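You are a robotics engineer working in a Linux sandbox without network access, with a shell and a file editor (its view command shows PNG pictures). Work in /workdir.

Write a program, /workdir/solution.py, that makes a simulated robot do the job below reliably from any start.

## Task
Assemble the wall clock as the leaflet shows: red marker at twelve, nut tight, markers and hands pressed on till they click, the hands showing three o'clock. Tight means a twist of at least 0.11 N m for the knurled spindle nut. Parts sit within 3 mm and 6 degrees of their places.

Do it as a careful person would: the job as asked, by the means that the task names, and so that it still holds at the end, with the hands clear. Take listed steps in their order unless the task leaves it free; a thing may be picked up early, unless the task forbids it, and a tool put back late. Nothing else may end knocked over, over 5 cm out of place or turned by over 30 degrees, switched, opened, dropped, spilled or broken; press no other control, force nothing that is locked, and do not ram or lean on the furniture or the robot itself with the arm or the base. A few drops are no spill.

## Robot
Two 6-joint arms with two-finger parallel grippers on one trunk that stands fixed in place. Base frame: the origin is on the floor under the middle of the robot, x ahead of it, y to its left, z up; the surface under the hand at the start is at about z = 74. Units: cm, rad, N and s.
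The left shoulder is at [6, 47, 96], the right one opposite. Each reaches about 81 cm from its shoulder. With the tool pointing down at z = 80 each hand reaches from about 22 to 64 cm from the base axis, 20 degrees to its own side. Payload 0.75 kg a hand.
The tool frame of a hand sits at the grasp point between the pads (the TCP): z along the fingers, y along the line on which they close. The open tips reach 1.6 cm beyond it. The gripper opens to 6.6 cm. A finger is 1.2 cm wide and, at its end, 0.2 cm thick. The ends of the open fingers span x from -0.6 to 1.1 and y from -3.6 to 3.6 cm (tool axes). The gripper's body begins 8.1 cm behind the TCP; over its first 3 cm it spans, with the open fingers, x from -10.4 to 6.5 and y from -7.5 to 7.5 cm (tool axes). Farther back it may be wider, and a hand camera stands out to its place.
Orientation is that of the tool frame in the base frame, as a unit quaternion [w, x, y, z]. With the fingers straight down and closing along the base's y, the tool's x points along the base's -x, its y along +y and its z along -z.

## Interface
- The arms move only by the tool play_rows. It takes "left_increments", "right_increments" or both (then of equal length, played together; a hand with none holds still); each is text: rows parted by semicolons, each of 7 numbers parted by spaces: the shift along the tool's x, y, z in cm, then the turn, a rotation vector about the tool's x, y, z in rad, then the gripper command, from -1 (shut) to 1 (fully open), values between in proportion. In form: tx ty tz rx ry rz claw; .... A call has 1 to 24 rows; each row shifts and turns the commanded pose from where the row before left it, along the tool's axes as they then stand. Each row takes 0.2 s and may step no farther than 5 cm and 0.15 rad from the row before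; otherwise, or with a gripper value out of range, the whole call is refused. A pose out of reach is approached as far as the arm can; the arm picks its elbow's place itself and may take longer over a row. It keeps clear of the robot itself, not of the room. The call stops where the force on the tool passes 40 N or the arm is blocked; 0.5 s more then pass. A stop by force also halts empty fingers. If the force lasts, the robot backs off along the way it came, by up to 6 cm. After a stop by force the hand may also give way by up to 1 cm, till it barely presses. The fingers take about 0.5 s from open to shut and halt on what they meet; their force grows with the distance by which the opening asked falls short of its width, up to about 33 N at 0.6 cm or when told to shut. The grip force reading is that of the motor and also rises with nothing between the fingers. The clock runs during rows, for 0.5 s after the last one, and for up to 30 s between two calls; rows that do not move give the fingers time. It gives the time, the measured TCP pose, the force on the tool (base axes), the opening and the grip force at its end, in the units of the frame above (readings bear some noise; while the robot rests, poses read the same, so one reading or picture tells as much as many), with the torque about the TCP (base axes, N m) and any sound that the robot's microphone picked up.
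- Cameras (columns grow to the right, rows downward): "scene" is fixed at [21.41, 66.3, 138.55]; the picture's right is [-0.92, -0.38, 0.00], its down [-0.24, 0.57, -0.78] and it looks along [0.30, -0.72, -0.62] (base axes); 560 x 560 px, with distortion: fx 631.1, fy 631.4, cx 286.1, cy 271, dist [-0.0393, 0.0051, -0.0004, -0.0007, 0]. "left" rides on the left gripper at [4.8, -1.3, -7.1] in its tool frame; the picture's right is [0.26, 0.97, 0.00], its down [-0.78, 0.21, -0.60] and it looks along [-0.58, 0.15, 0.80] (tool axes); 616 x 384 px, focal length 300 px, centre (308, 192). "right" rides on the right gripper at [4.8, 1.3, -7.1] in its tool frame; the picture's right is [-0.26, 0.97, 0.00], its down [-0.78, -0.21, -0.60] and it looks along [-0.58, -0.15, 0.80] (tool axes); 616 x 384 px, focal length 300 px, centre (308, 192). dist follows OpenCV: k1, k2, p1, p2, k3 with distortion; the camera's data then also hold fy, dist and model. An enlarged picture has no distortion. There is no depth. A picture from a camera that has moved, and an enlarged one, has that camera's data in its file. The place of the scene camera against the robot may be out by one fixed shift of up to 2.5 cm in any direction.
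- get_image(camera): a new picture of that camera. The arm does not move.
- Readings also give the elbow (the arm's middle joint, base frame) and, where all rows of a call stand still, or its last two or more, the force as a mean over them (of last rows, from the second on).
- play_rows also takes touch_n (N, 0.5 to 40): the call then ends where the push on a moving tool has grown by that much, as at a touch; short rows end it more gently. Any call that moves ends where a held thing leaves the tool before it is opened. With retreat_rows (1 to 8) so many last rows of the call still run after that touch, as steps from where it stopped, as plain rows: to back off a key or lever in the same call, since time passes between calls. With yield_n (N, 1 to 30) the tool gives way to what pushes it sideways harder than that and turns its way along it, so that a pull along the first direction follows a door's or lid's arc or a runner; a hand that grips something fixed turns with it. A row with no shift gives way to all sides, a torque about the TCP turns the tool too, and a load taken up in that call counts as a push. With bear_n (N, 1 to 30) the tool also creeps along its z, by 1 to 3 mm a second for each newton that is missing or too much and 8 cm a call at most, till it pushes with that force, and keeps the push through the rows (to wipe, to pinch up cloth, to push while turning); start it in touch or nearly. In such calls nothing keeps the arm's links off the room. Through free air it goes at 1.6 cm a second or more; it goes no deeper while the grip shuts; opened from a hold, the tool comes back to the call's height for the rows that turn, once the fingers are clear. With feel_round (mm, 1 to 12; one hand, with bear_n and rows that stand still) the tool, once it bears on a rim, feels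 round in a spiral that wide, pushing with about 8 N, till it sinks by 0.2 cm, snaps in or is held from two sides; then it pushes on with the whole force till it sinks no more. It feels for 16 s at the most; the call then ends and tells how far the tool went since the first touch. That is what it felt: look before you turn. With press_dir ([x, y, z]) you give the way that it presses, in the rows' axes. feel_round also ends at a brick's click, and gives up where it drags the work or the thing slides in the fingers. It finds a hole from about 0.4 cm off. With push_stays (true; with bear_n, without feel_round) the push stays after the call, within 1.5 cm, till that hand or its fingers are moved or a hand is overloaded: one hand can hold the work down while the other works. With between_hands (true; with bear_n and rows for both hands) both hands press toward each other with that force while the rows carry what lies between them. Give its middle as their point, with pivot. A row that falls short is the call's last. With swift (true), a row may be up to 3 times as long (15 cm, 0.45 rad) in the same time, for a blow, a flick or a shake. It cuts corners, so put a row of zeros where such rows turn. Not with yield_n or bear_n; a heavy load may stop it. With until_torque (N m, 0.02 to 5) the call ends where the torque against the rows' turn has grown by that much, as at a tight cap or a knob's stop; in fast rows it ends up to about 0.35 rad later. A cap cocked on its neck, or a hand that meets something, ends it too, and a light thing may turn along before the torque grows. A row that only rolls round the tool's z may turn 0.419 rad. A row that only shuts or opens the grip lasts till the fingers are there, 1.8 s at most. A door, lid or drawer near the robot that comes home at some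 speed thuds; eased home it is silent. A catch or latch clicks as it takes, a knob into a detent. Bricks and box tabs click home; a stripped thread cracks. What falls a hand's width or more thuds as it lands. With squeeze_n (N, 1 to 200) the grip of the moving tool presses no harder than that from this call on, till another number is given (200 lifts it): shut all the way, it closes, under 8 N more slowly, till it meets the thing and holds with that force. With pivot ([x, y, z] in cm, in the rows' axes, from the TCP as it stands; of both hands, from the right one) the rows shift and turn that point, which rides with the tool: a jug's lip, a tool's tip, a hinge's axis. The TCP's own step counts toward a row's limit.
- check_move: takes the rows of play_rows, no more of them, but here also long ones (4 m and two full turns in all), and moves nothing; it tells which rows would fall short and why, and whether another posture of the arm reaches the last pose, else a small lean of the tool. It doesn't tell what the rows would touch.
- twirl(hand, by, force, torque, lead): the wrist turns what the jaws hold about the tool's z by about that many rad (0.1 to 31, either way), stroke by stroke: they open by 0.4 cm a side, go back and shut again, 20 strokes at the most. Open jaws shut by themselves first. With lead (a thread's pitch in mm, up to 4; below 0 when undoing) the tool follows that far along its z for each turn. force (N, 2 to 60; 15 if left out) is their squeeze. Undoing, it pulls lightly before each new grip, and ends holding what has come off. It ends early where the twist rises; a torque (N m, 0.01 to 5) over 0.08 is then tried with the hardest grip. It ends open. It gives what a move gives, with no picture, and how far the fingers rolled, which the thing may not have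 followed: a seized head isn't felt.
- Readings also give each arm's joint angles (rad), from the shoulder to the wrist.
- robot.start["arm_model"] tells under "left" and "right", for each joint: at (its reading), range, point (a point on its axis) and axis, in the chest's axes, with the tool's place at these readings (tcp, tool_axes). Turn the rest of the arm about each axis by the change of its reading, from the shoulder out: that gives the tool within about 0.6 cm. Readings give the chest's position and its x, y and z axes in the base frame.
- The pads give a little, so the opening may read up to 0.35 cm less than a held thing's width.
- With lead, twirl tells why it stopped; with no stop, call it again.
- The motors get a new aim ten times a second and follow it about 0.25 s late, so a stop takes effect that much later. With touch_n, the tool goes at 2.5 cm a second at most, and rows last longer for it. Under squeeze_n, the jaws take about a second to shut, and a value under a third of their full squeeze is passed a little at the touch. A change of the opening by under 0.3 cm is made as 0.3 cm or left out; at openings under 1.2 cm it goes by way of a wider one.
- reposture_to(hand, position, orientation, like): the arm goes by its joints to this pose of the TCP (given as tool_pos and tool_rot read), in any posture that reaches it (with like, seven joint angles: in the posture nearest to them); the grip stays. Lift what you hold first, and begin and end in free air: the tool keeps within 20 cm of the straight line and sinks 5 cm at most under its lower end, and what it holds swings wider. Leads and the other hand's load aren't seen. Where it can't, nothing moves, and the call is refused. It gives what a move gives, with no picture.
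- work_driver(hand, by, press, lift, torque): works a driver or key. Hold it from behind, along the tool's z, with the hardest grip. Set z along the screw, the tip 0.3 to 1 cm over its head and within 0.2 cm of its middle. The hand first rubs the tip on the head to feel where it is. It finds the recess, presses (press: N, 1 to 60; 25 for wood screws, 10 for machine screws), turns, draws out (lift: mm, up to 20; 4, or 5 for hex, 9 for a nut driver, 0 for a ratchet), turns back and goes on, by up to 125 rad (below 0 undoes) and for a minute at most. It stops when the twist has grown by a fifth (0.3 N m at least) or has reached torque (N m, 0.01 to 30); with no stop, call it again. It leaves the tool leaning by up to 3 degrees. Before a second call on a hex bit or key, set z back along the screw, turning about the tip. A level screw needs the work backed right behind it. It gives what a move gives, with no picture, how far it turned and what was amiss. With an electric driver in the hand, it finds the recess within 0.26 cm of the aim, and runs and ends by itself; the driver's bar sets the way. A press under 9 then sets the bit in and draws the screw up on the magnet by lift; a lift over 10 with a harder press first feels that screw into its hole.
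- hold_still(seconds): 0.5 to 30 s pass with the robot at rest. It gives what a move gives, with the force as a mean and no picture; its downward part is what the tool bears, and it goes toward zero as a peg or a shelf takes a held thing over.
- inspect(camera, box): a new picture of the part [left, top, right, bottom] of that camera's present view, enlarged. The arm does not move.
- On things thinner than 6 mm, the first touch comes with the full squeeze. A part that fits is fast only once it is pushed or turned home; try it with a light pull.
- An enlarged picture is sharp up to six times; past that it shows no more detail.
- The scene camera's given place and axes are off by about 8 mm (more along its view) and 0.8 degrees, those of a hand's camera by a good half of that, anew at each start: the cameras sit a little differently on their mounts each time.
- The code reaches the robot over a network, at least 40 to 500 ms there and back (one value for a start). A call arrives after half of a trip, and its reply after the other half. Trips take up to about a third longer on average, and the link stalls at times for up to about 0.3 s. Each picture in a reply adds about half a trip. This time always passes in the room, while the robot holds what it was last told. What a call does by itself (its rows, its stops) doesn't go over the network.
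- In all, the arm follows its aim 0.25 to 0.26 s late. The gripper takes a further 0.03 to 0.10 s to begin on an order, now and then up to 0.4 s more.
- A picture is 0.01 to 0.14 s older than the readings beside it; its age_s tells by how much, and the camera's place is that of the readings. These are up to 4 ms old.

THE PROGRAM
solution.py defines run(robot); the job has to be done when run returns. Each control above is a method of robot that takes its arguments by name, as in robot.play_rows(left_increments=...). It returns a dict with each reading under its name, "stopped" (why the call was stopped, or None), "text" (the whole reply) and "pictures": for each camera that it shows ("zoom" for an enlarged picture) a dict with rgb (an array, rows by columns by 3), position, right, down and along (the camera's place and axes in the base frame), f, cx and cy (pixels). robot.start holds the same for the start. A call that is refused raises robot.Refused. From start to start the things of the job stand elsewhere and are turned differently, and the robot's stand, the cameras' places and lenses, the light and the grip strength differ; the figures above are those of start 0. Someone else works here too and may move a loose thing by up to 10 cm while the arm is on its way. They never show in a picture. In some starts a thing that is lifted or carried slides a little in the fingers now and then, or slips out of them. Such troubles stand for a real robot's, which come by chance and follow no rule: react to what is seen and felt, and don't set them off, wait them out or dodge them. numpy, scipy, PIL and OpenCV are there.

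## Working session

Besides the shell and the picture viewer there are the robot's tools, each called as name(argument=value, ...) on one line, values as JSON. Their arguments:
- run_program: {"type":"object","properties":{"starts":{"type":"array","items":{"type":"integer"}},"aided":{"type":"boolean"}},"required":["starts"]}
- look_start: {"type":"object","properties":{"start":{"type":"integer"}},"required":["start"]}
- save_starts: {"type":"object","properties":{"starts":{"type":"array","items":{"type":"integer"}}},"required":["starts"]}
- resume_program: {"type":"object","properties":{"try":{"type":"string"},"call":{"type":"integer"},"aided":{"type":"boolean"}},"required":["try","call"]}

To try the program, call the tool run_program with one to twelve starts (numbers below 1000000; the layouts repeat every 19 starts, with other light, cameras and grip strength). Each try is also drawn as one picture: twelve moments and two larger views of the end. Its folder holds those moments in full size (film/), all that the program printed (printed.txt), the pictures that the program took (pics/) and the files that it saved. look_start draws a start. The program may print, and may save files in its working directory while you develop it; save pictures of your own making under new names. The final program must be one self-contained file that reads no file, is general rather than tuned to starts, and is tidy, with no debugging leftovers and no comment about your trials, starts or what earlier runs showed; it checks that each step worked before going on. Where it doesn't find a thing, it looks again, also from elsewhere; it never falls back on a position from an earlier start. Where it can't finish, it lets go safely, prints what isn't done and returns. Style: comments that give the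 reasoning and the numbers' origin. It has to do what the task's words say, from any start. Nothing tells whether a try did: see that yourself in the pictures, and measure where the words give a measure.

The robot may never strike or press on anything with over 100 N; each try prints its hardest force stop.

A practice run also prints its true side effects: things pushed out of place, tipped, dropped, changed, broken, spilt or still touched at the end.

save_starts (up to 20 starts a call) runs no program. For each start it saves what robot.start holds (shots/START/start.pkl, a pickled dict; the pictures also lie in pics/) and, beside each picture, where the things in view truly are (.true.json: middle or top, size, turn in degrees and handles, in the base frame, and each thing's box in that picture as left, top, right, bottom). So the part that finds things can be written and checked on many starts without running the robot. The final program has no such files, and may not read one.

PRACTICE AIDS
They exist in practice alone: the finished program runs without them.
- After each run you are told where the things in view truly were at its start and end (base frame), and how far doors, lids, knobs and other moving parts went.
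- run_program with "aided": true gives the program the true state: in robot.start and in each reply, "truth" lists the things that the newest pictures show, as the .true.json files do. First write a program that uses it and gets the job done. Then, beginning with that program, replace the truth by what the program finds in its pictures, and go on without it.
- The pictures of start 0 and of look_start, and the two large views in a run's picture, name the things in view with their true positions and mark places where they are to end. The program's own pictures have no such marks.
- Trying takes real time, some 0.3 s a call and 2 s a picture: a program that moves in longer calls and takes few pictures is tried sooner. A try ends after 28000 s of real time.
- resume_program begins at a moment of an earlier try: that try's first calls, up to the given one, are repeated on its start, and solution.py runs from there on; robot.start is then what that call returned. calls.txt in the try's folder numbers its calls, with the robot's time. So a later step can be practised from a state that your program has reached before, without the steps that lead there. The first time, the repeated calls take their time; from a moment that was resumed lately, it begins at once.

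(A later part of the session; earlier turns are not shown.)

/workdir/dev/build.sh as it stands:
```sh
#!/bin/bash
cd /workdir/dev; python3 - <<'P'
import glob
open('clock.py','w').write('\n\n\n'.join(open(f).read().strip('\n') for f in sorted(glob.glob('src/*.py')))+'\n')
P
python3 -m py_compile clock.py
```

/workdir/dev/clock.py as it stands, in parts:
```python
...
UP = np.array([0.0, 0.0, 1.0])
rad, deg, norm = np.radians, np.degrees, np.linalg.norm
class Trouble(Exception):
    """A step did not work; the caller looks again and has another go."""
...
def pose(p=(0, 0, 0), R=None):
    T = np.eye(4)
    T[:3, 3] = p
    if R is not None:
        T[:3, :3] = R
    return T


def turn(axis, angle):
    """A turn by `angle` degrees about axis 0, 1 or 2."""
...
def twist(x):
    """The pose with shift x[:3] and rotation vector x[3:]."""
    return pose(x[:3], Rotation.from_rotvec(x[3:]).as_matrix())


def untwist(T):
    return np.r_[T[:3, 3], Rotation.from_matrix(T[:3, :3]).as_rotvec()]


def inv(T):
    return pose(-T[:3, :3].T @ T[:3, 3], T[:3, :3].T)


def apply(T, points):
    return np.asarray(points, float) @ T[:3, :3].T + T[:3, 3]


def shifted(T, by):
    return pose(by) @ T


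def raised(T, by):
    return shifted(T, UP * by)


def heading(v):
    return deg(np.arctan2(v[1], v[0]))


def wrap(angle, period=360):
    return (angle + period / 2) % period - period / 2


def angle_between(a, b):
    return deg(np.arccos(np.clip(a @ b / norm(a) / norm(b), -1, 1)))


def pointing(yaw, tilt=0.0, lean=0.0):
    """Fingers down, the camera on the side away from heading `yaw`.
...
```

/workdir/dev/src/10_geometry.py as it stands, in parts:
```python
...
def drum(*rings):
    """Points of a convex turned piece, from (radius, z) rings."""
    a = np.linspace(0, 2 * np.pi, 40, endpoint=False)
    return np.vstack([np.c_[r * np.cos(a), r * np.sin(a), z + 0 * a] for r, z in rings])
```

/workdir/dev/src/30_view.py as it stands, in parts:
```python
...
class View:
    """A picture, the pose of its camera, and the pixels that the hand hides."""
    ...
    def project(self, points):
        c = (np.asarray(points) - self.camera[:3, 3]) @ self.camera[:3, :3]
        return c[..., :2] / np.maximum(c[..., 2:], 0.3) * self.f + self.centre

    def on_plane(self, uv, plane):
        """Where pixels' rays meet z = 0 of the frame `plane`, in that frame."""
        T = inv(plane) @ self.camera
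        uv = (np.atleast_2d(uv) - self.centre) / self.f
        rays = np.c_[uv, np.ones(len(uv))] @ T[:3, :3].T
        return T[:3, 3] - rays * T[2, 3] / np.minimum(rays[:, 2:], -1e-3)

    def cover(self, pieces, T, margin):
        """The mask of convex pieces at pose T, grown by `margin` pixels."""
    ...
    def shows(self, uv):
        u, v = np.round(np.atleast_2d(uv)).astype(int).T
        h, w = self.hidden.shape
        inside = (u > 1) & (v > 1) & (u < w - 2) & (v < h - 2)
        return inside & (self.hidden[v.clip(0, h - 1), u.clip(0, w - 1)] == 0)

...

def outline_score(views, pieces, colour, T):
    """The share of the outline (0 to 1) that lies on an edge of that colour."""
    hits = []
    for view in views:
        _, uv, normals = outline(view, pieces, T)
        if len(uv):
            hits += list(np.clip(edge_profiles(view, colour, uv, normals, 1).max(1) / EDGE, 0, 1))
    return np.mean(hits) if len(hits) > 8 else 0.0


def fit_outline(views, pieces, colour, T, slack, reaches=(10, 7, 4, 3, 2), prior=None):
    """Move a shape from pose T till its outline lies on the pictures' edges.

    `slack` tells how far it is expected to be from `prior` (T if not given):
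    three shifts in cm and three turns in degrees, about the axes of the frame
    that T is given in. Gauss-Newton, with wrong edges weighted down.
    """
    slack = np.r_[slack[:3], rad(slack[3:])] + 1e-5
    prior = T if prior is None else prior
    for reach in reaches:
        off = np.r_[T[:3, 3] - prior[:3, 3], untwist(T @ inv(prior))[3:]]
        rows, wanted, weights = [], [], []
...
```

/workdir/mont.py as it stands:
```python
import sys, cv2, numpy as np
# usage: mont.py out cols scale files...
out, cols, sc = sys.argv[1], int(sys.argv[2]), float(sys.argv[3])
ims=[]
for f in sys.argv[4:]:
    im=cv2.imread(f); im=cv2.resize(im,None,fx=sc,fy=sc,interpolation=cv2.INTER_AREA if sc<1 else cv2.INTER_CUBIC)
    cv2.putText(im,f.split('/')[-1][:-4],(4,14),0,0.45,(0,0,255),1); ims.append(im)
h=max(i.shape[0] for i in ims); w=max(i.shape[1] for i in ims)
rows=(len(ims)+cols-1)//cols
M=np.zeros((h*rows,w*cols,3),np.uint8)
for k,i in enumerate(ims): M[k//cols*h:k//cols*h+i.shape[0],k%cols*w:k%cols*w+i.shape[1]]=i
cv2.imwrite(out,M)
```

View /workdir/pics/m.png

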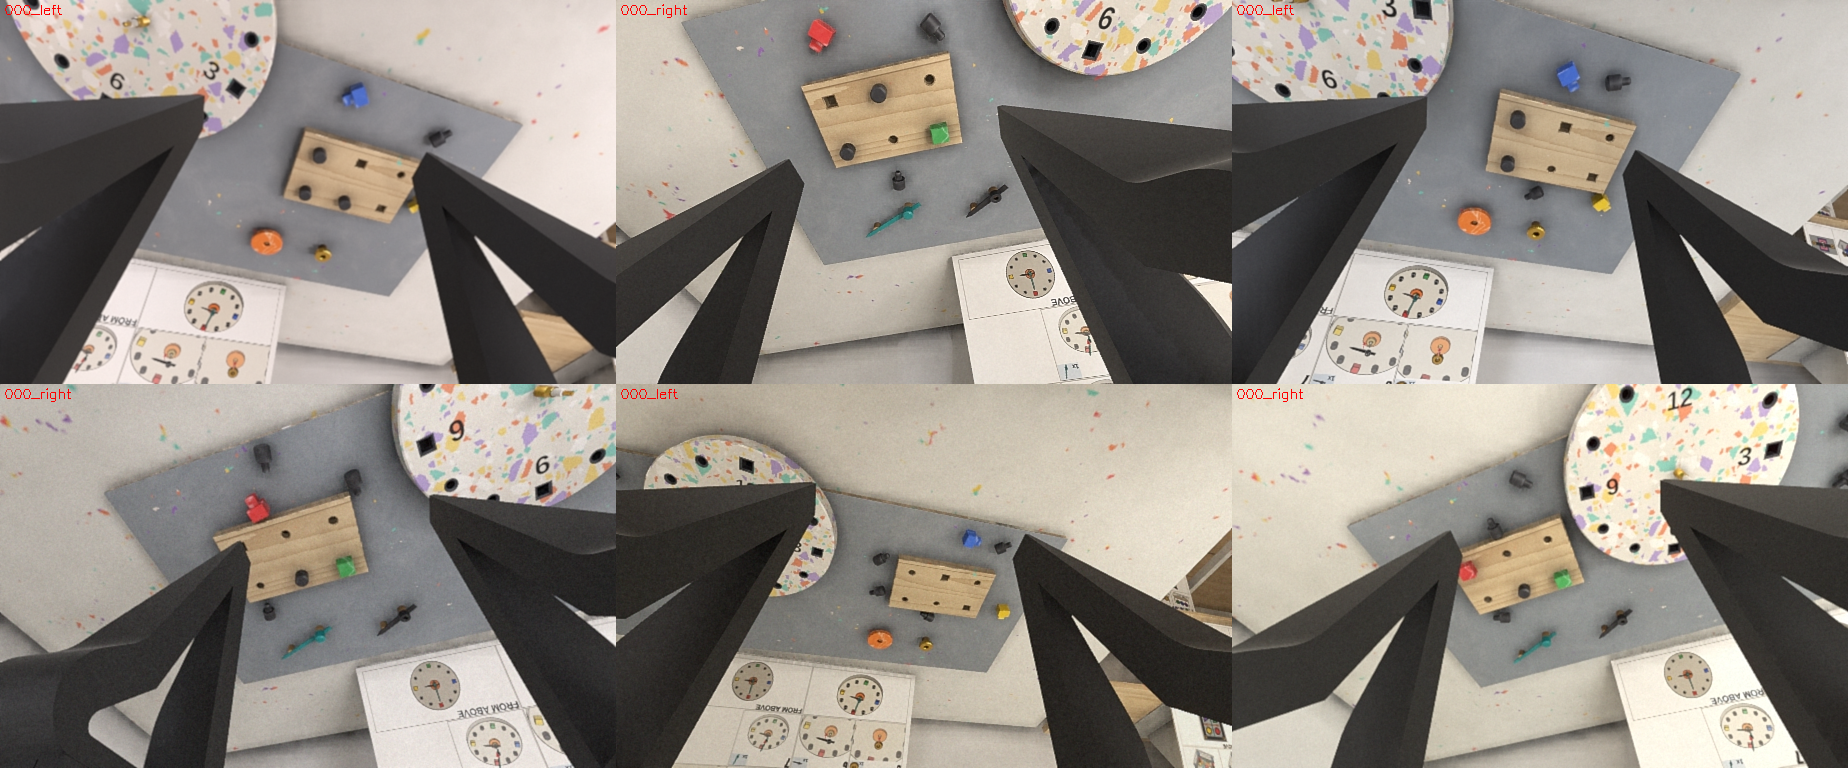

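```bash
cd /workdir/dev; python3 - <<'P'
import re
s=open('src/30_view.py').read()
s=s.replace('''def outline_score(views, pieces, colour, T):''','''def outline_score(sights, colour, T):''').replace('''    hits = []
    for view in views:''','''    hits = []
    for view, pieces in sights:''')
s=s.replace('def fit_outline(views, pieces, colour, T,','def fit_outline(sights, colour, T,').replace('''        for view in views:
            points''','''        for view, pieces in sights:
            points''').replace('''    `slack` tells''','''    `sights` are pairs of a view and the convex pieces that it shows. `slack` tells''')
open('src/30_view.py','w').write(s)
P
cat > src/20_shapes.py <<'P'
EDGE = 0.1
HUES = {}
DIAL_RADIUS, DIAL_HEIGHT, SOCKET_RING = 11.0, 2.5, 9.0


def fingers(width, length=3.0):
    """The fingers' last cm in the grip frame (origin between the very tips)."""
    bulge = 0.19 if length <= 3 else 0.34
    return [np.vstack([box([-0.5, 0.5], side * (width / 2 + np.array([-0.01, 0.16])), [0]),
                       box([-0.5 - 0.353 * length, 0.5 + bulge * length],
                           side * (width / 2 + np.array([0.097 * length, 0.16 + 0.452 * length])),
                           [-length])]) for side in (-1, 1)]
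P
cat > src/40_arm.py <<'P'
# --------------------------------------------------------------------------
# The arms
# --------------------------------------------------------------------------

# Link lengths and the upper arm's kink, from robot.start["arm_model"].
UPPER, KINK, FORE, HAND = np.hypot(30, 6), np.arctan2(6, 30), 30.0, 20.0

# The joints' ranges less a margin, narrowed so that the elbow never gets
# straight (0.2) nor the wrist flat (0): there the arm no longer follows.
JOINT_LOW = np.array([-2.0, -1.7, 0.5, -2.3, 0.33, -2.9])
JOINT_HIGH = np.array([2.0, 1.15, 2.95, 2.3, 2.08, 2.9])

ROW_SHIFT, ROW_TURN = 4.0, 0.14       # a row may step 5 cm and 0.15 rad
FULL_WIDTH = 6.6


def forward(shoulder, q):
    q = deg(q)
    T = pose(shoulder) @ turn(2, q[0]) @ turn(1, q[1] + deg(KINK)) @ pose(UP * UPPER)
    T = T @ turn(1, q[2] - deg(KINK)) @ pose(UP * FORE)
    return T @ turn(2, q[3]) @ turn(1, q[4]) @ turn(2, q[5]) @ pose(UP * HAND)


def inverse(shoulder, T):
    """Joint angles with the elbow up; out of reach, the elbow comes out straight."""
    x, y, z = T[:3, 3] - HAND * T[:3, 2] - shoulder
    swing, out = np.arctan2(y, x), np.hypot(x, y)
    far = np.hypot(out, z)
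    upper = np.arctan2(out, z) - np.arccos(min(1, (UPPER ** 2 + far ** 2 - FORE ** 2) / (2 * UPPER * far)))
    fore = np.arctan2(out - UPPER * np.sin(upper), z - UPPER * np.cos(upper))
    M = (turn(2, deg(swing)) @ turn(1, deg(fore))).T @ T
    return np.array([swing, upper - KINK, fore - upper + KINK, np.arctan2(M[1, 2], M[0, 2]),
                     np.arccos(np.clip(M[2, 2], -1, 1)), np.arctan2(M[2, 1], -M[2, 0])])


class Arm:
    """One arm, told where its fingertips are truly to go.

    The readings are off by some degrees. They are put right by `errors`: six
    joint offsets, a shift of the shoulder and the camera's seat on the wrist,
    which calibrate() finds. `eye` is the camera's pose in the grip frame: the
    tool's axes, with the origin between the ends of the fingers.
    """

    def __init__(self, robot, side):
        self.robot, self.side = robot, side
        self.sign = 1 if side == "left" else -1
        self.shoulder = np.add(robot.start["chest position"], robot.start["arm_model"][side]["point"][1])
        self.errors = np.zeros(15)
        self.claw = 1.0
        self.take(robot.start)
        self.aim = self.tool
        self.mount = inv(self.tool) @ self.camera_of(robot.start["pictures"][side])
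        self.eye = shifted(self.mount, [-0.2, 0, -1.55])

    def take(self, reply):
        self.reply = reply
        w, x, y, z = reply[self.side + "_tool_rot"]
        self.tool = pose(reply[self.side + "_tool_pos"], Rotation.from_quat([x, y, z, w]).as_matrix())
        self.width = reply[self.side + "_gripper_width"]
        self.force = np.array(reply[self.side + "_force"])

    @staticmethod
    def camera_of(picture):
        axes = np.c_[picture["right"], picture["down"], picture["along"]]
        return pose(picture["position"], Rotation.from_matrix(axes).as_matrix())

    def true_camera(self, tool, errors=None):
        e = self.errors if errors is None else errors
        T = forward(self.shoulder + e[6:9], inverse(self.shoulder, tool) + e[:6])
        return T @ twist(e[9:]) @ self.mount

    def grip(self):
        """Where the grip frame truly is now."""
        return self.true_camera(self.tool) @ inv(self.eye)

    def joints(self, grip):
        """The joint readings that bring the grip frame to this pose."""
        e = self.errors
        tool = grip @ self.eye @ inv(twist(e[9:]) @ self.mount)
        return inverse(self.shoulder + e[6:9], tool) - e[:6]

    def reaches(self, grip):
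        q = self.joints(grip)
        return bool((q > JOINT_LOW).all() and (q < JOINT_HIGH).all())

    def play(self, aims, **options):
        """Command these tool poses, a row each; False if that was stopped."""
        for first in range(0, len(aims), 24):
            rows = []
            for aim in aims[first:first + 24]:
                rows.append(" ".join(f"{v:.5f}" for v in [*untwist(inv(self.aim) @ aim), self.claw]))
                self.aim = aim
            self.take(self.robot.play_rows(**{self.side + "_increments": ";".join(rows)}, **options))
            if self.reply["stopped"]:
                self.aim = self.tool
                return False
        return True

    def swing(self, grip):
        """Go by the joints, which keeps the wrist from turning over."""
        a, b = inverse(self.shoulder, self.aim), self.joints(grip)
        for n in range(1, 100):
            aims = [forward(self.shoulder, q) for q in np.linspace(a, b, n + 1)]
            steps = np.array([untwist(inv(p) @ q) for p, q in zip(aims, aims[1:])])
            if norm(steps[:, :3], axis=1).max() < ROW_SHIFT and norm(steps[:, 3:], axis=1).max() < ROW_TURN:
                break
        return self.play(aims[1:] + aims[-1:])

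    def slide(self, grip, step=1.0, gain=1.0, **options):
        """Go straight to a pose, `step` cm a row.

        The command moves by what is still missing, so that whatever the soft
        joints lag behind it is made good.
        """
        wanted = forward(self.shoulder, self.joints(grip))
        shift = gain * (wanted[:3, 3] - self.tool[:3, 3])
        spin = gain * untwist(wanted @ inv(self.tool))[3:]
        n = int(max(norm(shift) / step, norm(spin) / 0.1)) + 1
        return self.play([pose(self.aim[:3, 3] + k * shift,
                               Rotation.from_rotvec(k * spin).as_matrix() @ self.aim[:3, :3])
                          for k in np.arange(1, n + 1) / n], **options)

    def open_to(self, width, **options):
        self.claw = float(np.clip(2 * width / FULL_WIDTH - 1, -1, 1))
        self.play([self.aim], **options)

    def look(self, points=None):
        """A picture; with `points`, enlarged round them if that is worth it."""
        box = None
        if points is not None:
            picture = self.robot.start["pictures"][self.side]
            size = np.array(picture["rgb"].shape[1::-1])
            uv = View(picture, self.true_camera(self.tool)).project(points)
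            # Past six times an enlargement shows no more.
            half = size / 2 * np.clip(np.max(np.ptp(uv, axis=0) / size), 1 / 6, 1)
            middle = np.clip((uv.min(0) + uv.max(0)) / 2, half, size - half)
            if half[0] < 0.45 * size[0]:
                box = [int(round(v)) for v in (*(middle - half), *(middle + half))]
        if box:
            picture = self.robot.inspect(camera=self.side, box=box)["pictures"]["zoom"]
        else:
            picture = self.robot.get_image(camera=self.side)["pictures"][self.side]
        # The arm creeps, so the picture's own pose is the better reading.
        self.tool = self.camera_of(picture) @ inv(self.mount)
        view = View(picture, self.true_camera(self.tool))
        view.tool = self.tool
        view.hidden = view.cover(fingers(self.width, 6.7), self.grip(), view.f / 150)
        return view

    def facing(self, point, distance, yaw, tilt, above=0.0):
        """The grip pose from which the camera sees `point` that far off.

        The point comes `above` degrees over the picture's middle, where the
        fingers hide less.
        """
        T = pointing(yaw, tilt)
        ray = apply(self.eye, distance * np.array([0, -np.sin(rad(above)), np.cos(rad(above))]))
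        return pose(point - T[:3, :3] @ ray, T[:3, :3])

    def find_fingers(self):
        """Measure `eye` from the fingers' outline at three openings."""
        sights = []
        for width in (1.6, 4.0, FULL_WIDTH):
            self.open_to(width)
            self.play([self.aim] * 2)
            view = self.look(apply(self.grip(), box([-2, 2], [-4.5, 4.5], [0])))
            view.camera, view.hidden = self.eye, 0 * view.hidden
            sights.append((view, fingers(self.width)))
        # The camera sits up to 0.8 cm off its drawing, so begin all round.
        fits = [fit_outline(sights, "black", pose([x, y, 0]), [1, 1, 1, 1, 1, 1], (30, 16, 8), np.eye(4))
                for x in (-0.6, 0, 0.6) for y in (-0.6, 0, 0.6)]
        T = max(fits, key=lambda T: outline_score(sights, "black", T))
        T = fit_outline(sights, "black", T, [1, 1, 1, 1, 1, 1], prior=np.eye(4))
        self.debug = sights, T, outline_score(sights, "black", T)
        self.eye = inv(T) @ self.eye
P
cat > src/50_dial.py <<'P'
# --------------------------------------------------------------------------
# The dial
# --------------------------------------------------------------------------

def socket(hour):
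    """A socket's mouth in the dial's frame: z up from the face, x toward twelve."""
    return turn(2, -30 * hour) @ pose([SOCKET_RING, 0, 0])


def fit_points(view, points, uv, T):
    """The pose near T at which these points fall on these pixels, and their misses."""
    def misses(x):
        return (view.project(apply(T @ twist(x), points)) - uv).ravel()
    fit = least_squares(misses, np.zeros(6), loss="soft_l1", f_scale=0.5, x_scale=[1, 1, 1, 0.1, 0.1, 0.1])
    return T @ twist(fit.x), norm(fit.fun.reshape(-1, 2), axis=1)


def dark_spots(view):
    """Middles of the compact dark spots that lie on a bright ground."""
    bright = view.rgb.max(2).astype(np.float32)
    white = np.percentile(bright, 97)
    size = int(view.f * 0.15) | 1
    ground = cv2.morphologyEx(cv2.GaussianBlur(bright, (0, 0), 1), cv2.MORPH_CLOSE, np.ones((size, size)))
    dark = ((bright < 0.6 * ground) & (ground > 0.7 * white)).astype(np.uint8)
    spots = []
    for contour in cv2.findContours(dark, cv2.RETR_LIST, cv2.CHAIN_APPROX_NONE)[0]:
        hull = cv2.convexHull(contour)
        m = cv2.moments(hull)
        if m["m00"] > 25 and cv2.contourArea(contour) > 0.85 * m["m00"] and view.shows(hull[:, 0]).all():
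            spots.append([m["m10"] / m["m00"], m["m01"] / m["m00"]])
    return np.array(spots).reshape(-1, 2)


def find_sockets(view, level):
    """The dial's pose, but for whole hours, from its ring of empty sockets."""
    uv = dark_spots(view)
    if len(uv) < 8:
        return None, 0
    spots = view.on_plane(uv, pose(UP * level))
    ring = np.array([socket(hour)[:3, 3] for hour in range(12)])
    best = (0, None, None)
    # Try each pair of spots as neighbours (4.7 cm apart) or as next but one (9 cm).
    for a in spots:
        for b in spots:
            for hour in (1, 2):
                side = ring[hour] - ring[0]
                if abs(norm(b - a) / norm(side) - 1) < 0.2:
                    R = turn(2, heading(b - a) - heading(side))
                    scale = norm(b - a) / norm(side)
                    T = pose(a - apply(R, scale * ring[0])) @ R
                    gaps = norm(apply(T, scale * ring)[:, None] - spots, axis=2)
                    score = np.maximum(1.5 - gaps.min(1), 0).sum()
                    if score > best[0]:
                        best = (score, raised(T, level), gaps)
    _, T, gaps = best
    if T is None or (gaps.min(1) < 1.5).sum() < 7:
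        return None, 0
    hours, nearest = np.flatnonzero(gaps.min(1) < 1.5), gaps.argmin(1)
    for _ in range(3):
        T, misses = fit_points(view, ring[hours], uv[nearest[hours]], T)
        gaps = norm(view.project(apply(T, ring))[:, None] - uv, axis=2)
        hours, nearest = np.flatnonzero(gaps.min(1) < view.f / 200), gaps.argmin(1)
        if len(hours) < 7:
            return None, 0
    return T, len(hours)


class Dial:
    """The dial, known again by its terrazzo pattern once markers fill its sockets."""

    HALF, SCALE = 12, 20          # the map spans 24 cm at 0.5 mm a pixel

    def __init__(self, view, T):
        # Numerals stand between 5 and 7.7 cm out at the quarters only, and
        # "12" has the most ink.
        flat, _ = view.flat(T, self.HALF, self.SCALE)
        bright = flat.max(2)
        y, x = np.nonzero(bright < 0.55 * np.median(bright[100:-100, 100:-100]))
        spots = self.from_map(np.c_[x, y])
        ink = np.array([(norm(spots - socket(hour)[:3, 3] * 6.3 / SOCKET_RING, axis=1) < 1.6).sum()
                        for hour in range(12)])
        quarters = np.argmax([ink[k::3].sum() for k in range(3)])
        self.ink = ink
        self.pose = T @ turn(2, -30 * (quarters + 3 * np.argmax(ink[quarters::3])))
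        self.points, self.looks = self.features(view, self.pose, DIAL_RADIUS - 0.5)

    def from_map(self, uv, half=HALF):
        uv = np.reshape(uv, (-1, 2)) / self.SCALE
        return np.c_[uv[:, 0] - half, half - uv[:, 1], np.zeros(len(uv))]

    def features(self, view, T, radius):
        half = int(radius) + 2
        flat, valid = view.flat(T, half, self.SCALE)
        # The chips are pale; each one's darkest colour channel shows it best.
        keys, looks = cv2.SIFT_create(contrastThreshold=0.02, enable_precise_upscale=True).detectAndCompute(
            flat.min(2), cv2.erode(valid, np.ones((7, 7))))
        if not keys:
            return np.zeros((0, 3)), None
        points = self.from_map([key.pt for key in keys], half)
        inside = norm(points, axis=1) < radius
        return points[inside], looks[inside]

    def locate(self, view):
        """The dial's pose as this view shows it, or None."""
        T = self.pose
        # First search wide, as it may have been moved; then lay the picture
        # on the pose found, where the pattern has its true shape.
        for radius, miss in ((DIAL_RADIUS + 6, 0.6), (DIAL_RADIUS, 0.15)):
            points, looks = self.features(view, T, radius)
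            if len(points) < 15:
                return None
            pairs = np.array([(a.trainIdx, a.queryIdx) for a, b in
                              cv2.BFMatcher().knnMatch(looks, self.looks, k=2)
                              if a.distance < 0.8 * b.distance]).reshape(-1, 2)
            if len(pairs) < 15:
                return None
            known, seen = self.points[pairs[:, 0]], points[pairs[:, 1]]
            _, agree = cv2.findHomography(known[:, :2], seen[:, :2], cv2.RANSAC, miss)
            agree = agree[:, 0] > 0
            if agree.sum() < 15:
                return None
            uv = view.project(apply(T, seen[agree]))
            (x, y), spin = self.rigid(known[agree], seen[agree])
            T, misses = fit_points(view, known[agree], uv, T @ pose([x, y, 0]) @ turn(2, spin))
        self.debug = agree.sum(), np.median(misses)
        return T if np.median(misses) < view.f / 200 else None

    @staticmethod
    def rigid(a, b):
        a, b = a[:, 0] + 1j * a[:, 1], b[:, 0] + 1j * b[:, 1]
        spin = np.angle(np.vdot(a - a.mean(), b - b.mean()))
        shift = b.mean() - a.mean() * np.exp(1j * spin)
        return (shift.real, shift.imag), deg(spin)
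P
./build.sh; cat > t1.py <<'P'
import sys,pickle,time; sys.path.insert(0,'/workdir/dev')
from clock import *
np.set_printoptions(precision=2,suppress=True,linewidth=200)
for s in (0,10,13):
    L=[e for e in pickle.load(open(f'/workdir/runs/005_start{s}/log.pkl','rb')) if e['kind']=='pic' and e['tag']=='dial']
    V=[]
    for e in L:
        v=View(e['c'],Arm.camera_of(e['c'])); T,n=find_sockets(v,77.4); V.append((v,T,n))
    print(s,[n for v,T,n in V])
    v,T,n=max(V,key=lambda a:(a[2],-a[0].camera[2,2]))
    D=Dial(v,T); print(D.ink,heading(D.pose[:,0]),len(D.points),[t['yaw']+90 for t in L[0]['r']['truth'] if 'dial' in t['name']])
    cv2.imwrite(f'/workdir/pics/s{s}.png',v.flat(D.pose,12,20)[0][...,::-1])
    for v,T,n in V[::4]:
        t=time.time(); T2=D.locate(v)
        if T2 is None or T is None: print(n,None if T2 is None else D.debug); continue
        d=untwist(inv(T)@T2); print(n,D.debug,d[:3],wrap(deg(untwist(inv(T)@T2)[5]),30).round(2),angle_between(T[:3,2],T2[:3,2]).round(2),'%.2f'%(time.time()-t))
P
python3 t1.py; cd ..; python3 mont.py pics/m.png 3 1 pics/s0.png pics/s10.png pics/s13.png
```

```text
0 [11, 8, 9, 7, 8, 10, 9, 8, 0, 9, 8, 10, 10, 10, 8, 9, 0, 11, 7, 8, 8, 8, 9, 8, 9, 11, 11, 8, 0, 7, 11, 11, 10, 12, 12, 10, 9, 12, 8, 8, 8, 9, 12, 8, 10, 8, 8, 9, 8, 8, 12, 8, 9, 12, 10, 8, 10, 11, 7, 11]
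[  0   0 312   0   0 239   0   0 196   0   0 261] 177.5782982387362 940 [-1.0]
11 (np.int64(355), np.float64(0.24340814068616914)) [0.01 0.01 0.01] -0.04 0.06 0.38
8 (np.int64(346), np.float64(0.21147602831774556)) [-0.    0.    0.01] -0.02 0.09 0.33
0 (np.int64(305), np.float64(0.22666362118598102))
10 (np.int64(487), np.float64(0.21306249707785518)) [ 0.01 -0.01  0.  ] 0.02 0.11 0.34
0 (np.int64(323), np.float64(0.23183097338285702))
8 (np.int64(394), np.float64(0.22742845490682406)) [-0.01 -0.01  0.01] -0.04 0.04 0.29
9 (np.int64(425), np.float64(0.18122378738975684)) [-0.01  0.02  0.03] 0.07 0.11 0.39
0 (np.int64(345), np.float64(0.269689602073741))
10 (np.int64(534), np.float64(0.16930865073474988)) [-0.01  0.01  0.01] -0.02 0.09 0.26
9 (np.int64(472), np.float64(0.18363413079603286)) [ 0.01 -0.   -0.01] 0.08 0.3 0.33
8 (np.int64(412), np.float64(0.17121360786246892)) [-0.    0.    0.02] -0.06 0.2 0.20
10 (np.int64(437), np.float64(0.19163181101521926)) [-0.01  0.01  0.01] 0.03 0.04 0.32
8 (np.int64(364), np.float64(0.20245063664475607)) [ 0.02 -0.01  0.01] 0.04 0.13 0.22
9 (np.int64(469), np.float64(0.16035270380274558)) [0.03 0.   0.  ] -0.02 0.15 0.32
10 (np.int64(503), np.float64(0.20849551007300615)) [-0.01 -0.01  0.01] -0.0 0.06 0.27
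10 [8, 8, 7, 10, 8, 9, 9, 9, 0, 10, 11, 9, 8, 7, 7, 7, 9, 9, 11, 9, 7, 8, 9, 9, 9, 8, 0, 10, 10, 9, 7, 7, 7, 9, 8, 8, 0, 9, 7, 7, 7, 0, 9, 10, 7, 0, 7, 7, 8, 7, 10, 7, 9, 7, 8, 0, 0, 7, 8, 8]
[  0  79   0   0 163   0   0 338   0   0 269   0] 171.02503087164882 914 [76.0]
8 (np.int64(385), np.float64(0.21890870390985603)) [-0.01  0.   -0.01] -0.04 0.06 0.28
8 (np.int64(303), np.float64(0.23748138239866623)) [0.02 0.01 0.  ] -0.07 0.06 0.28
0 (np.int64(252), np.float64(0.3362494378084691))
8 (np.int64(316), np.float64(0.2258699039947084)) [-0.   -0.01 -0.01] -0.08 0.07 0.22
9 (np.int64(385), np.float64(0.2100622358251996)) [-0.02  0.01  0.01] -0.05 0.1 0.27
7 (np.int64(367), np.float64(0.23031523196170525)) [ 0.01 -0.02  0.01] -0.08 0.05 0.33
9 (np.int64(318), np.float64(0.285423103979752)) [0.01 0.02 0.01] -0.04 0.07 0.36
10 (np.int64(342), np.float64(0.2439584983203145)) [0.01 0.02 0.01] -0.12 0.17 0.26
7 (np.int64(205), np.float64(0.30508674247874895)) [-0.01 -0.01  0.  ] -0.03 0.27 0.34
0 (np.int64(159), np.float64(0.4017187858731193))
7 (np.int64(240), np.float64(0.2509152032363432)) [ 0.02 -0.01  0.01] 0.06 0.13 0.31
7 (np.int64(253), np.float64(0.31409199201208526)) [-0.02  0.01  0.01] -0.05 0.11 0.33
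8 (np.int64(286), np.float64(0.2477429259056638)) [ 0.   -0.01  0.03] 0.05 0.18 0.33
9 (np.int64(283), np.float64(0.2548644245914614)) [0.03 0.02 0.03] -0.09 0.22 0.33
0 (np.int64(284), np.float64(0.2935184025443386))
13 [9, 7, 0, 10, 8, 9, 8, 9, 0, 11, 7, 12, 9, 8, 8, 8, 7, 9, 9, 11, 10, 8, 7, 10, 9, 9, 8, 10, 8, 7, 10, 0, 8, 9, 8, 9, 8, 9, 7, 10, 7, 9, 7, 0, 9, 7, 0, 7, 0, 8, 8, 9, 9, 7, 7, 9, 9, 7, 9, 12]
[  0   0 332  15   0 363   0   0 423   0   0 460] 27.728551207597437 1637 [24.0]
9 (np.int64(569), np.float64(0.19443165507672638)) [0.   0.01 0.  ] -0.01 0.04 0.39
8 (np.int64(465), np.float64(0.19028989368239255)) [ 0.01  0.03 -0.  ] -0.02 0.03 0.34
0 (np.int64(411), np.float64(0.1907624316888633))
9 (np.int64(656), np.float64(0.18627019108816056)) [0. 0. 0.] 0.06 0.09 0.33
7 (np.int64(543), np.float64(0.2281075177019636)) [ 0.01 -0.01 -0.  ] -0.04 0.1 0.34
10 (np.int64(722), np.float64(0.18016339585109492)) [ 0.02 -0.01  0.02] 0.0 0.05 0.33
9 (np.int64(470), np.float64(0.19801409808033948)) [ 0.03 -0.02 -0.  ] -0.05 0.08 0.33
8 (np.int64(533), np.float64(0.2012714859002091)) [-0.01 -0.01  0.01] 0.05 0.09 0.34
8 (np.int64(266), np.float64(0.2334513871022898)) [0.03 0.   0.  ] -0.01 0.05 0.25
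8 (np.int64(374), np.float64(0.24874037088649056)) [ 0.02 -0.02  0.02] -0.01 0.05 0.28
7 (np.int64(311), np.float64(0.24916226029188598)) [0.01 0.01 0.01] -0.0 0.13 0.28
9 (np.int64(314), np.float64(0.3419993832943344)) [0.02 0.02 0.  ] -0.03 0.05 0.28
0 (np.int64(298), np.float64(0.2716611917319938))
9 (np.int64(335), np.float64(0.2414151852302884)) [0.02 0.01 0.02] 0.0 0.11 0.29
9 (np.int64(314), np.float64(0.2392766013525288)) [ 0.02 -0.03  0.01] -0.04 0.12 0.32
```

View /workdir/pics/m.png

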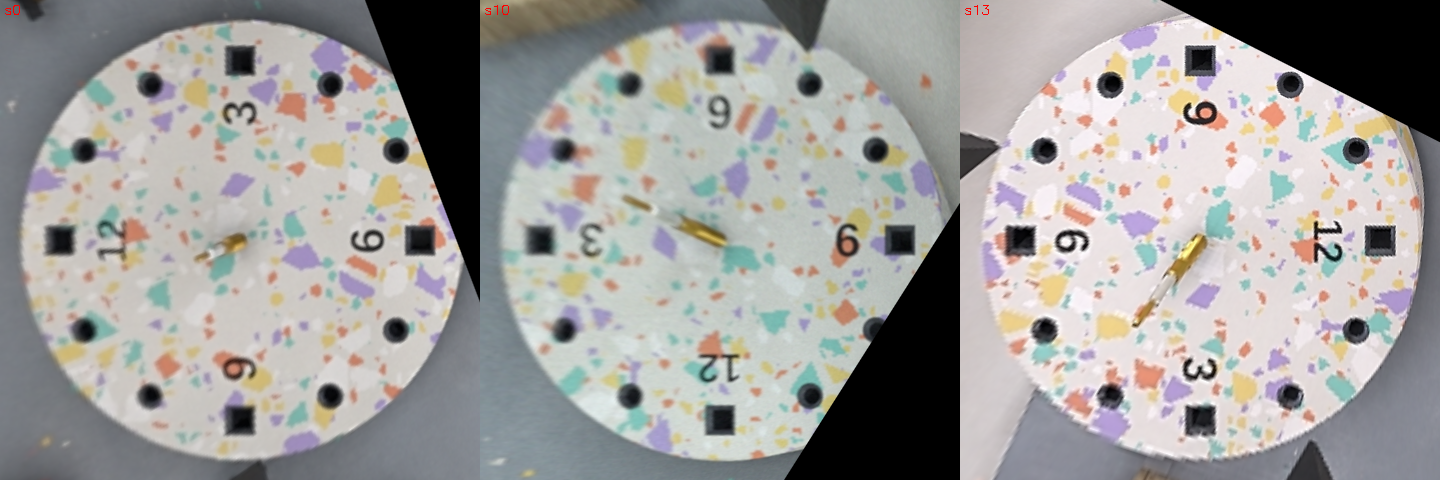

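```bash
cd /workdir/dev; python3 - <<'P'
s=open('src/50_dial.py').read()
a=s.index('        # Numerals stand'); b=s.index('        self.points, self.looks = self.features(view, self.pose')
s=s[:a]+'''        # Numerals stand 6.4 cm out, at the quarters only. All are of one
        # height, so the two figures of "12" spread the widest.
        flat, valid = view.flat(T, self.HALF, self.SCALE)
        bright = flat.max(2)
        y, x = np.nonzero((bright < 0.68 * np.median(bright[100:-100, 100:-100])) & (valid > 0))
        spots = self.from_map(np.c_[x, y])
        ink = [spots[norm(spots - socket(hour)[:3, 3] * 6.4 / SOCKET_RING, axis=1) < 1.4]
               for hour in range(12)]
        quarters = max((range(k, 12, 3) for k in range(3)), key=lambda hours: min(len(ink[h]) for h in hours))
        if min(len(ink[hour]) for hour in quarters) < 60:
            raise Trouble("the numerals are not all in view")
        self.ink = [ink[hour].var(0).sum() for hour in quarters]
        self.pose = T @ turn(2, -30 * max(quarters, key=lambda hour: ink[hour].var(0).sum()))
'''+s[b:]
open('src/50_dial.py','w').write(s)
P
./build.sh; cat > t1.py <<'P'
import sys,pickle,time; sys.path.insert(0,'/workdir/dev')
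from clock import *
np.set_printoptions(precision=2,suppress=True,linewidth=200)
for s in (0,10,13):
    L=[e for e in pickle.load(open(f'/workdir/runs/005_start{s}/log.pkl','rb')) if e['kind']=='pic' and e['tag']=='dial']
    y=[t['yaw']+90 for t in L[0]['r']['truth'] if 'dial' in t['name']][0]
    for e in L:
        v=View(e['c'],Arm.camera_of(e['c'])); T,n=find_sockets(v,77.4)
        if n<10: continue
        try: D=Dial(v,T); print(s,n,np.sort(D.ink),round(wrap(heading(D.pose[:,0])-y)),end=' | ')
        except Trouble as t: print(s,n,'T',end=' | ')
    print()
P
python3 t1.py
```

```text
0 11 [0.32 0.33 0.37 0.46] 6 | 0 10 [0.32 0.33 0.36 0.56] 5 | 0 10 [0.32 0.33 0.36 0.53] 6 | 0 10 [0.32 0.33 0.37 0.58] 3 | 0 10 [0.32 0.33 0.36 0.55] 5 | 0 11 [0.31 0.32 0.35 0.55] 5 | 0 11 [0.32 0.32 0.37 0.5 ] 5 | 0 11 [0.32 0.32 0.36 0.49] 6 | 0 11 [0.32 0.32 0.36 0.52] -2 | 0 11 [0.32 0.32 0.36 0.47] -2 | 0 10 [0.32 0.32 0.37 0.56] -1 | 0 12 [0.31 0.32 0.36 0.47] -2 | 0 12 [0.32 0.32 0.36 0.54] -1 | 0 10 [0.31 0.32 0.37 0.54] -2 | 0 12 [0.32 0.33 0.36 0.46] -1 | 0 12 [0.3  0.31 0.38 0.56] -1 | 0 10 [0.31 0.32 0.38 0.57] -1 | 0 12 [0.32 0.32 0.37 0.52] -1 | 0 12 [0.31 0.32 0.35 0.58] -1 | 0 10 [0.32 0.32 0.37 0.56] -1 | 0 10 [0.32 0.32 0.37 0.57] -1 | 0 11 [0.32 0.37 0.47 0.56] -1 | 0 11 [0.3  0.31 0.37 0.56] -1 | 
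10 10 [0.32 0.32 0.38 0.53] 4 | 10 10 [0.23 0.32 0.35 0.57] 5 | 10 11 [0.27 0.31 0.36 0.57] 4 | 10 11 [0.31 0.33 0.36 0.57] 5 | 10 10 [0.28 0.32 0.36 0.55] 5 | 10 10 [0.33 0.47 0.53 0.63] -88 | 10 10 [0.32 0.32 0.37 0.56] 0 | 10 10 [0.33 0.33 0.52 0.58] -1 | 
13 10 [0.33 0.33 0.37 0.59] 3 | 13 11 [0.33 0.33 0.51 0.59] 3 | 13 12 [0.33 0.33 0.37 0.59] 4 | 13 11 [0.33 0.33 0.37 0.59] 3 | 13 10 [0.33 0.33 0.38 0.59] 3 | 13 10 [0.33 0.33 0.44 0.59] 3 | 13 10 [0.33 0.33 0.37 0.59] 4 | 13 10 [0.32 0.32 0.35 0.46] -2 | 13 10 [0.32 0.32 0.37 0.56] -1 | 13 12 [0.31 0.32 0.34 0.47] -3 | 
```

```bash
cd /workdir/dev; python3 - <<'P'
s=open('src/50_dial.py').read()
a=s.index('        self.ink = [ink'); b=s.index('        self.points, self.looks = self.features(view, self.pose')
s=s[:a]+'''        *_, (second, _), (widest, twelve) = sorted((ink[hour].var(0).sum(), hour) for hour in quarters)
        if widest < 1.25 * second:
            raise Trouble("no numeral is clearly the twelve")
        self.pose = T @ turn(2, -30 * twelve)
'''+s[b:]
open('src/50_dial.py','w').write(s)
s=open('src/40_arm.py').read()
a=s.index('    def swing(self'); b=s.index('    def slide(')
s=s[:a]+'''    def swing(self, stops):
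        """Go by the joints through these postures, so the wrist never turns over."""
        path = []
        for a, b in zip(stops, stops[1:]):
            for n in range(2, 100):
                aims = [forward(self.shoulder, q) for q in np.linspace(a, b, n)]
                steps = np.array([untwist(inv(p) @ q) for p, q in zip(aims, aims[1:])])
                if norm(steps[:, :3], axis=1).max() < ROW_SHIFT and norm(steps[:, 3:], axis=1).max() < ROW_TURN:
                    break
            path += aims[1:]
        return self.play(path + path[-1:])

'''+s[b:]
s=s.replace('''    def true_camera(self, tool, errors=None):
        e = self.errors if errors is None else errors
        T = forward(self.shoulder + e[6:9], inverse(self.shoulder, tool) + e[:6])
        return T @ twist(e[9:]) @ self.mount

    def grip(self):
        """Where the grip frame truly is now."""
        return self.true_camera(self.tool) @ inv(self.eye)
''','''    def posture(self):
        return inverse(self.shoulder, self.tool)

    def camera(self, q=None, errors=None):
        """Where the camera truly is, now or at the joint readings q."""
        q = self.posture() if q is None else q
        e = self.errors if errors is None else errors
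        return forward(self.shoulder + e[6:9], q + e[:6]) @ twist(e[9:]) @ self.mount

    def grip(self, q=None):
        return self.camera(q) @ inv(self.eye)
''').replace("self.true_camera(self.tool)","self.camera()").replace("view.tool = self.tool","view.posture = self.posture()")
open('src/40_arm.py','w').write(s)
P
cat >> src/20_shapes.py <<'P'


def skin(corners_a, corners_b, step):
    """Points `step` apart over the faces of a piece that tapers from one outline to another."""
    def ring(corners):
        return np.vstack([np.linspace(a, b, int(norm(b - a) / step) + 1, endpoint=False)
                          for a, b in zip(corners, np.roll(corners, -1, 0))])
    rings = int(norm(corners_b - corners_a, axis=1).max() / step) + 2
    return np.vstack([ring(corners) for corners in np.linspace(corners_a, corners_b, rings)])


def bar(outline, half, step=1.2):
    """The skin of a bar along y, from its outline in x and z."""
    return skin(*(np.array([[x, y, z] for x, z in outline]) for y in (-half, half)), step)


# The gripper's bulk, measured in the scene camera's pictures: the camera, the
# fingers' rail, and the block that stands out opposite the camera.
BODY = np.vstack([bar([(3.4, -8.0), (5.2, -8.6), (6.2, -9.8), (4.6, -11)], 3.5),
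                  bar([(2.7, -9), (-2.2, -9), (-2.2, -12), (2.7, -12)], 7.5, 2),
                  bar([(-2.2, -9.6), (-10.7, -11.1), (-12.3, -13.7), (-8, -15.8)], 2.3)])
FINGER = np.vstack([skin(*fingers(0)[1].reshape(2, 4, 3)[:, [0, 1, 3, 2]], 0.3),
                    skin(*np.array([[[x, y, z] for x, y in ((x0, y0), (x0, y1), (x1, y1), (x1, y0))]
                                    for x0, x1, y0, y1, z in ((-1.6, 1.1, 0.3, 1.5, -3),
                                                              (-3.1, 2.7, 0.6, 2.9, -6.7))]), 0.7)])


def finger_skin(width):
    one = FINGER + [0, width / 2, 0]
    return np.vstack([one, one * [1, -1, 1]])
P
cat > src/45_room.py <<'P'
# --------------------------------------------------------------------------
# What is in the way
# --------------------------------------------------------------------------

def prism(T, half_x, half_y, top, radius=0.0):
    """An upright obstacle: a box about T with rounded corners, up to height `top`."""
    yaw = rad(heading(T[:, 0]))
    return [T[0, 3], T[1, 3], np.cos(yaw), np.sin(yaw), half_x, half_y, radius, top]


def clearance(points, prisms):
    """The least distance from the points to the prisms; below 0 inside one."""
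    prisms = np.array(prisms)
    points = points[points[:, 2] < max(prisms[:, 7].max(), points[:, 2].min()) + 3]
    x, y, c, s, half_x, half_y, radius, top = prisms.T[:, :, None]
    dx, dy = points[:, 0] - x, points[:, 1] - y
    u, v = np.abs(c * dx + s * dy) - half_x, np.abs(c * dy - s * dx) - half_y
    side = np.hypot(np.maximum(u, 0), np.maximum(v, 0)) + np.minimum(np.maximum(u, v), 0) - radius
    over = points[:, 2] - top
    return (np.hypot(np.maximum(side, 0), np.maximum(over, 0)) + np.minimum(np.maximum(side, over), 0)).min()
P
cat > src/60_cell.py <<'P'
# --------------------------------------------------------------------------
# Getting about, and getting to know the arms
# --------------------------------------------------------------------------

TABLE, BOARD = 74.0, 0.9


class Cell:
    def __init__(self, robot):
        self.robot = robot
        self.arms = [Arm(robot, "left"), Arm(robot, "right")]
        self.dial = None
        self.level = TABLE + BOARD

    def obstacles(self):
        return [prism(np.eye(4), 200, 200, self.level + 9)]

    def travel(self, arm, grip, load=np.zeros((0, 3))):
        """Take the hand to a pose in free air, in an arc as high as need be."""
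        for other in self.arms:
            if other is not arm and other.sign * other.tool[1, 3] < 33:
                self.park(other)
        self.arc(arm, arm.joints(grip), load)

    def arc(self, arm, goal, load=np.zeros((0, 3))):
        start = inverse(arm.shoulder, arm.aim)
        hull, prisms = np.vstack([BODY, finger_skin(arm.width), load]), self.obstacles()

        def room(q):
            return clearance(apply(arm.grip(q), hull), prisms)

        # The arm cuts corners and sags, so on the way it needs more room than at rest.
        needed = 3.0 if np.abs(goal - start).max() > 0.3 else min(2.0, room(start), room(goal)) - 0.3
        for lift in np.arange(0, 0.6, 0.05):
            up = np.array([0, -lift, 0, 0, 0, 0])
            if min(room(q + up) for q in np.linspace(start, goal, 14)) > needed:
                break
        if not arm.swing([start, start + up, goal + up, goal] if lift else [start, goal]):
            raise Trouble(f"the {arm.side} arm was stopped on its way: {arm.reply['stopped']}")

    def park(self, arm):
        self.arc(arm, arm.joints(pose([36, arm.sign * 44, self.level + 24]) @ pointing(0)))

    def viewpoints(self, arm, point, distances, tilts, above=10.0, room=2.0):
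        """Poses in reach and in the clear from which the camera faces `point`."""
        hull, prisms = np.vstack([BODY, finger_skin(FULL_WIDTH)]), self.obstacles()
        grips = [arm.facing(point, distance, yaw, tilt, above)
                 for distance in distances for tilt in tilts for yaw in range(0, 360, 20)]
        return [grip for grip in grips
                if arm.reaches(grip) and clearance(apply(grip, hull), prisms) > room]

    @staticmethod
    def nearest(arm, grips):
        return min(grips, key=lambda grip: norm(arm.joints(grip) - arm.posture()))

    def find_dial(self):
        """Search the table for the ring of sockets, and map the dial from right above."""
        face = self.level + DIAL_HEIGHT
        for arm in self.arms[::-1]:
            for x, y in ((44, 0), (44, -14), (44, 14), (32, 0), (56, 0), (44, -28), (44, 28)):
                middle = np.array([x, y, face])
                for attempt in range(4):
                    grips = self.viewpoints(arm, middle, [36], [-25], 12)
                    if not grips:
                        break
                    grips.sort(key=lambda grip: norm(arm.joints(grip) - arm.posture()))
                    self.travel(arm, grips[min(attempt // 2 * 2, len(grips) - 1)])
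                    view = arm.look(apply(pose(middle), drum((DIAL_RADIUS + 2, 0))) if attempt else None)
                    T, count = find_sockets(view, face)
                    if T is None:
                        break
                    middle = T[:3, 3]
                    if attempt and count >= 10:
                        with suppress(Trouble):
                            self.dial = Dial(view, T)
                            return
        raise Trouble("the dial was not found")

    def dial_sightings(self, arm, count):
        """The dial as seen from postures that differ as much as they can."""
        grips = self.viewpoints(arm, self.dial.pose[:3, 3], [20, 27, 34], [-45, -25, -5, 12, 28])
        postures = np.array([arm.joints(grip) for grip in grips])
        # The big joints have the smaller sweeps, so they count for more.
        scaled = postures * [4, 3, 2, 1.5, 1.5, 0.7]
        chosen = [0]
        while len(chosen) <= count:
            chosen.append(norm(scaled[:, None] - scaled[chosen], axis=2).min(1).argmax())
        left, sightings = [grips[k] for k in chosen[1:]], []
        while left:
            left.sort(key=lambda grip: np.abs(arm.joints(grip) - arm.posture()).max())
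            self.travel(arm, left.pop(0))
            view = arm.look(apply(self.dial.pose, drum((DIAL_RADIUS + 2, 0))))
            T = self.dial.locate(view)
            if T is not None:
                sightings.append((view.posture, inv(view.camera) @ T))
        return sightings

    def calibrate(self):
        """Find the errors of both arms' readings: those that make the dial stand still."""
        sightings = [self.dial_sightings(arm, 12) for arm in self.arms]
        self.sightings = sightings
        spread = np.r_[[0.03] * 6, [0.5] * 3, [0.5] * 3, [0.03] * 3]

        def misses(x):
            dial = inv(self.dial.pose @ twist(x[30:]))
            # A sighting is good to about 0.4 mm and 0.1 degree.
            return np.concatenate(
                [untwist(dial @ arm.camera(q, e) @ seen) / np.repeat([0.04, rad(0.1)], 3)
                 for arm, e, own in zip(self.arms, x[:30].reshape(2, 15), sightings) for q, seen in own]
                + [x[:30] / np.tile(spread, 2)])

        fit = least_squares(misses, np.zeros(36), x_scale="jac")
        fit = least_squares(misses, fit.x, x_scale="jac", loss="soft_l1", f_scale=2)
        self.dial.pose = self.dial.pose @ twist(fit.x[30:])
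        for arm, errors in zip(self.arms, fit.x[:30].reshape(2, 15)):
            arm.errors = errors
        self.level = self.dial.pose[2, 3] - DIAL_HEIGHT
        self.misfit = fit.fun[:-30].reshape(-1, 6)
P
sed -i '1s/^/from contextlib import suppress\n\n/' src/10_geometry.py; ./build.sh
cat > probe.py <<'P'
import sys,pickle,time; sys.path.insert(0,'/workdir/dev')
import clock
from clock import *
np.set_printoptions(precision=2,suppress=True,linewidth=200)
def truth(reply,name): return [t for t in reply.get('truth',[]) if name in t['name']]
def dump(o,name): pickle.dump(o,open(name,'wb'))
def state(c):
    return dict(dial=c.dial,level=c.level,arms=[{k:v for k,v in a.__dict__.items() if k in('errors','mount','eye','aim','claw')} for a in c.arms])
def restore(robot,path):
    c=Cell(robot); s=pickle.load(open(path,'rb')); c.dial=s['dial']; c.level=s['level']
    for a,d in zip(c.arms,s['arms']): a.__dict__.update(d)
    return c
P
cat > ../solution.py <<'P'
import sys; sys.path.insert(0,'/workdir/dev')
from probe import *
def run(robot):
    c=Cell(robot)
    for a in c.arms: c.park(a)
    dbg=[]
    for a in c.arms:
        c.travel(a,a.facing(np.array([28,a.sign*38,74.]),24,0,-20,0)); a.find_fingers(); dbg.append(a.debug)
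        print(a.side,'eye',untwist(a.debug[1])[:3],deg(untwist(a.debug[1])[3:]),'score %.2f'%a.debug[2])
    c.find_dial(); c.calibrate()
    for a in c.arms: print(a.side,deg(a.errors[:6]),a.errors[6:12],deg(a.errors[12:]))
    print(len(c.misfit),'misfit',c.misfit.std(0),np.abs(c.misfit).max(0))
    D=c.dial.pose; print(D[:3,3],heading(D[:,0]),angle_between(D[:3,2],UP),[(t['centre'],t['yaw']+90,t['tilt']) for t in truth(robot.start,'dial')],'t',c.arms[0].reply['time'])
    for a in c.arms: c.park(a)
    dump(state(c),'state.pkl'); dump((dbg,c.sightings),'dbg.pkl')
P
```

```text
(no output)
```

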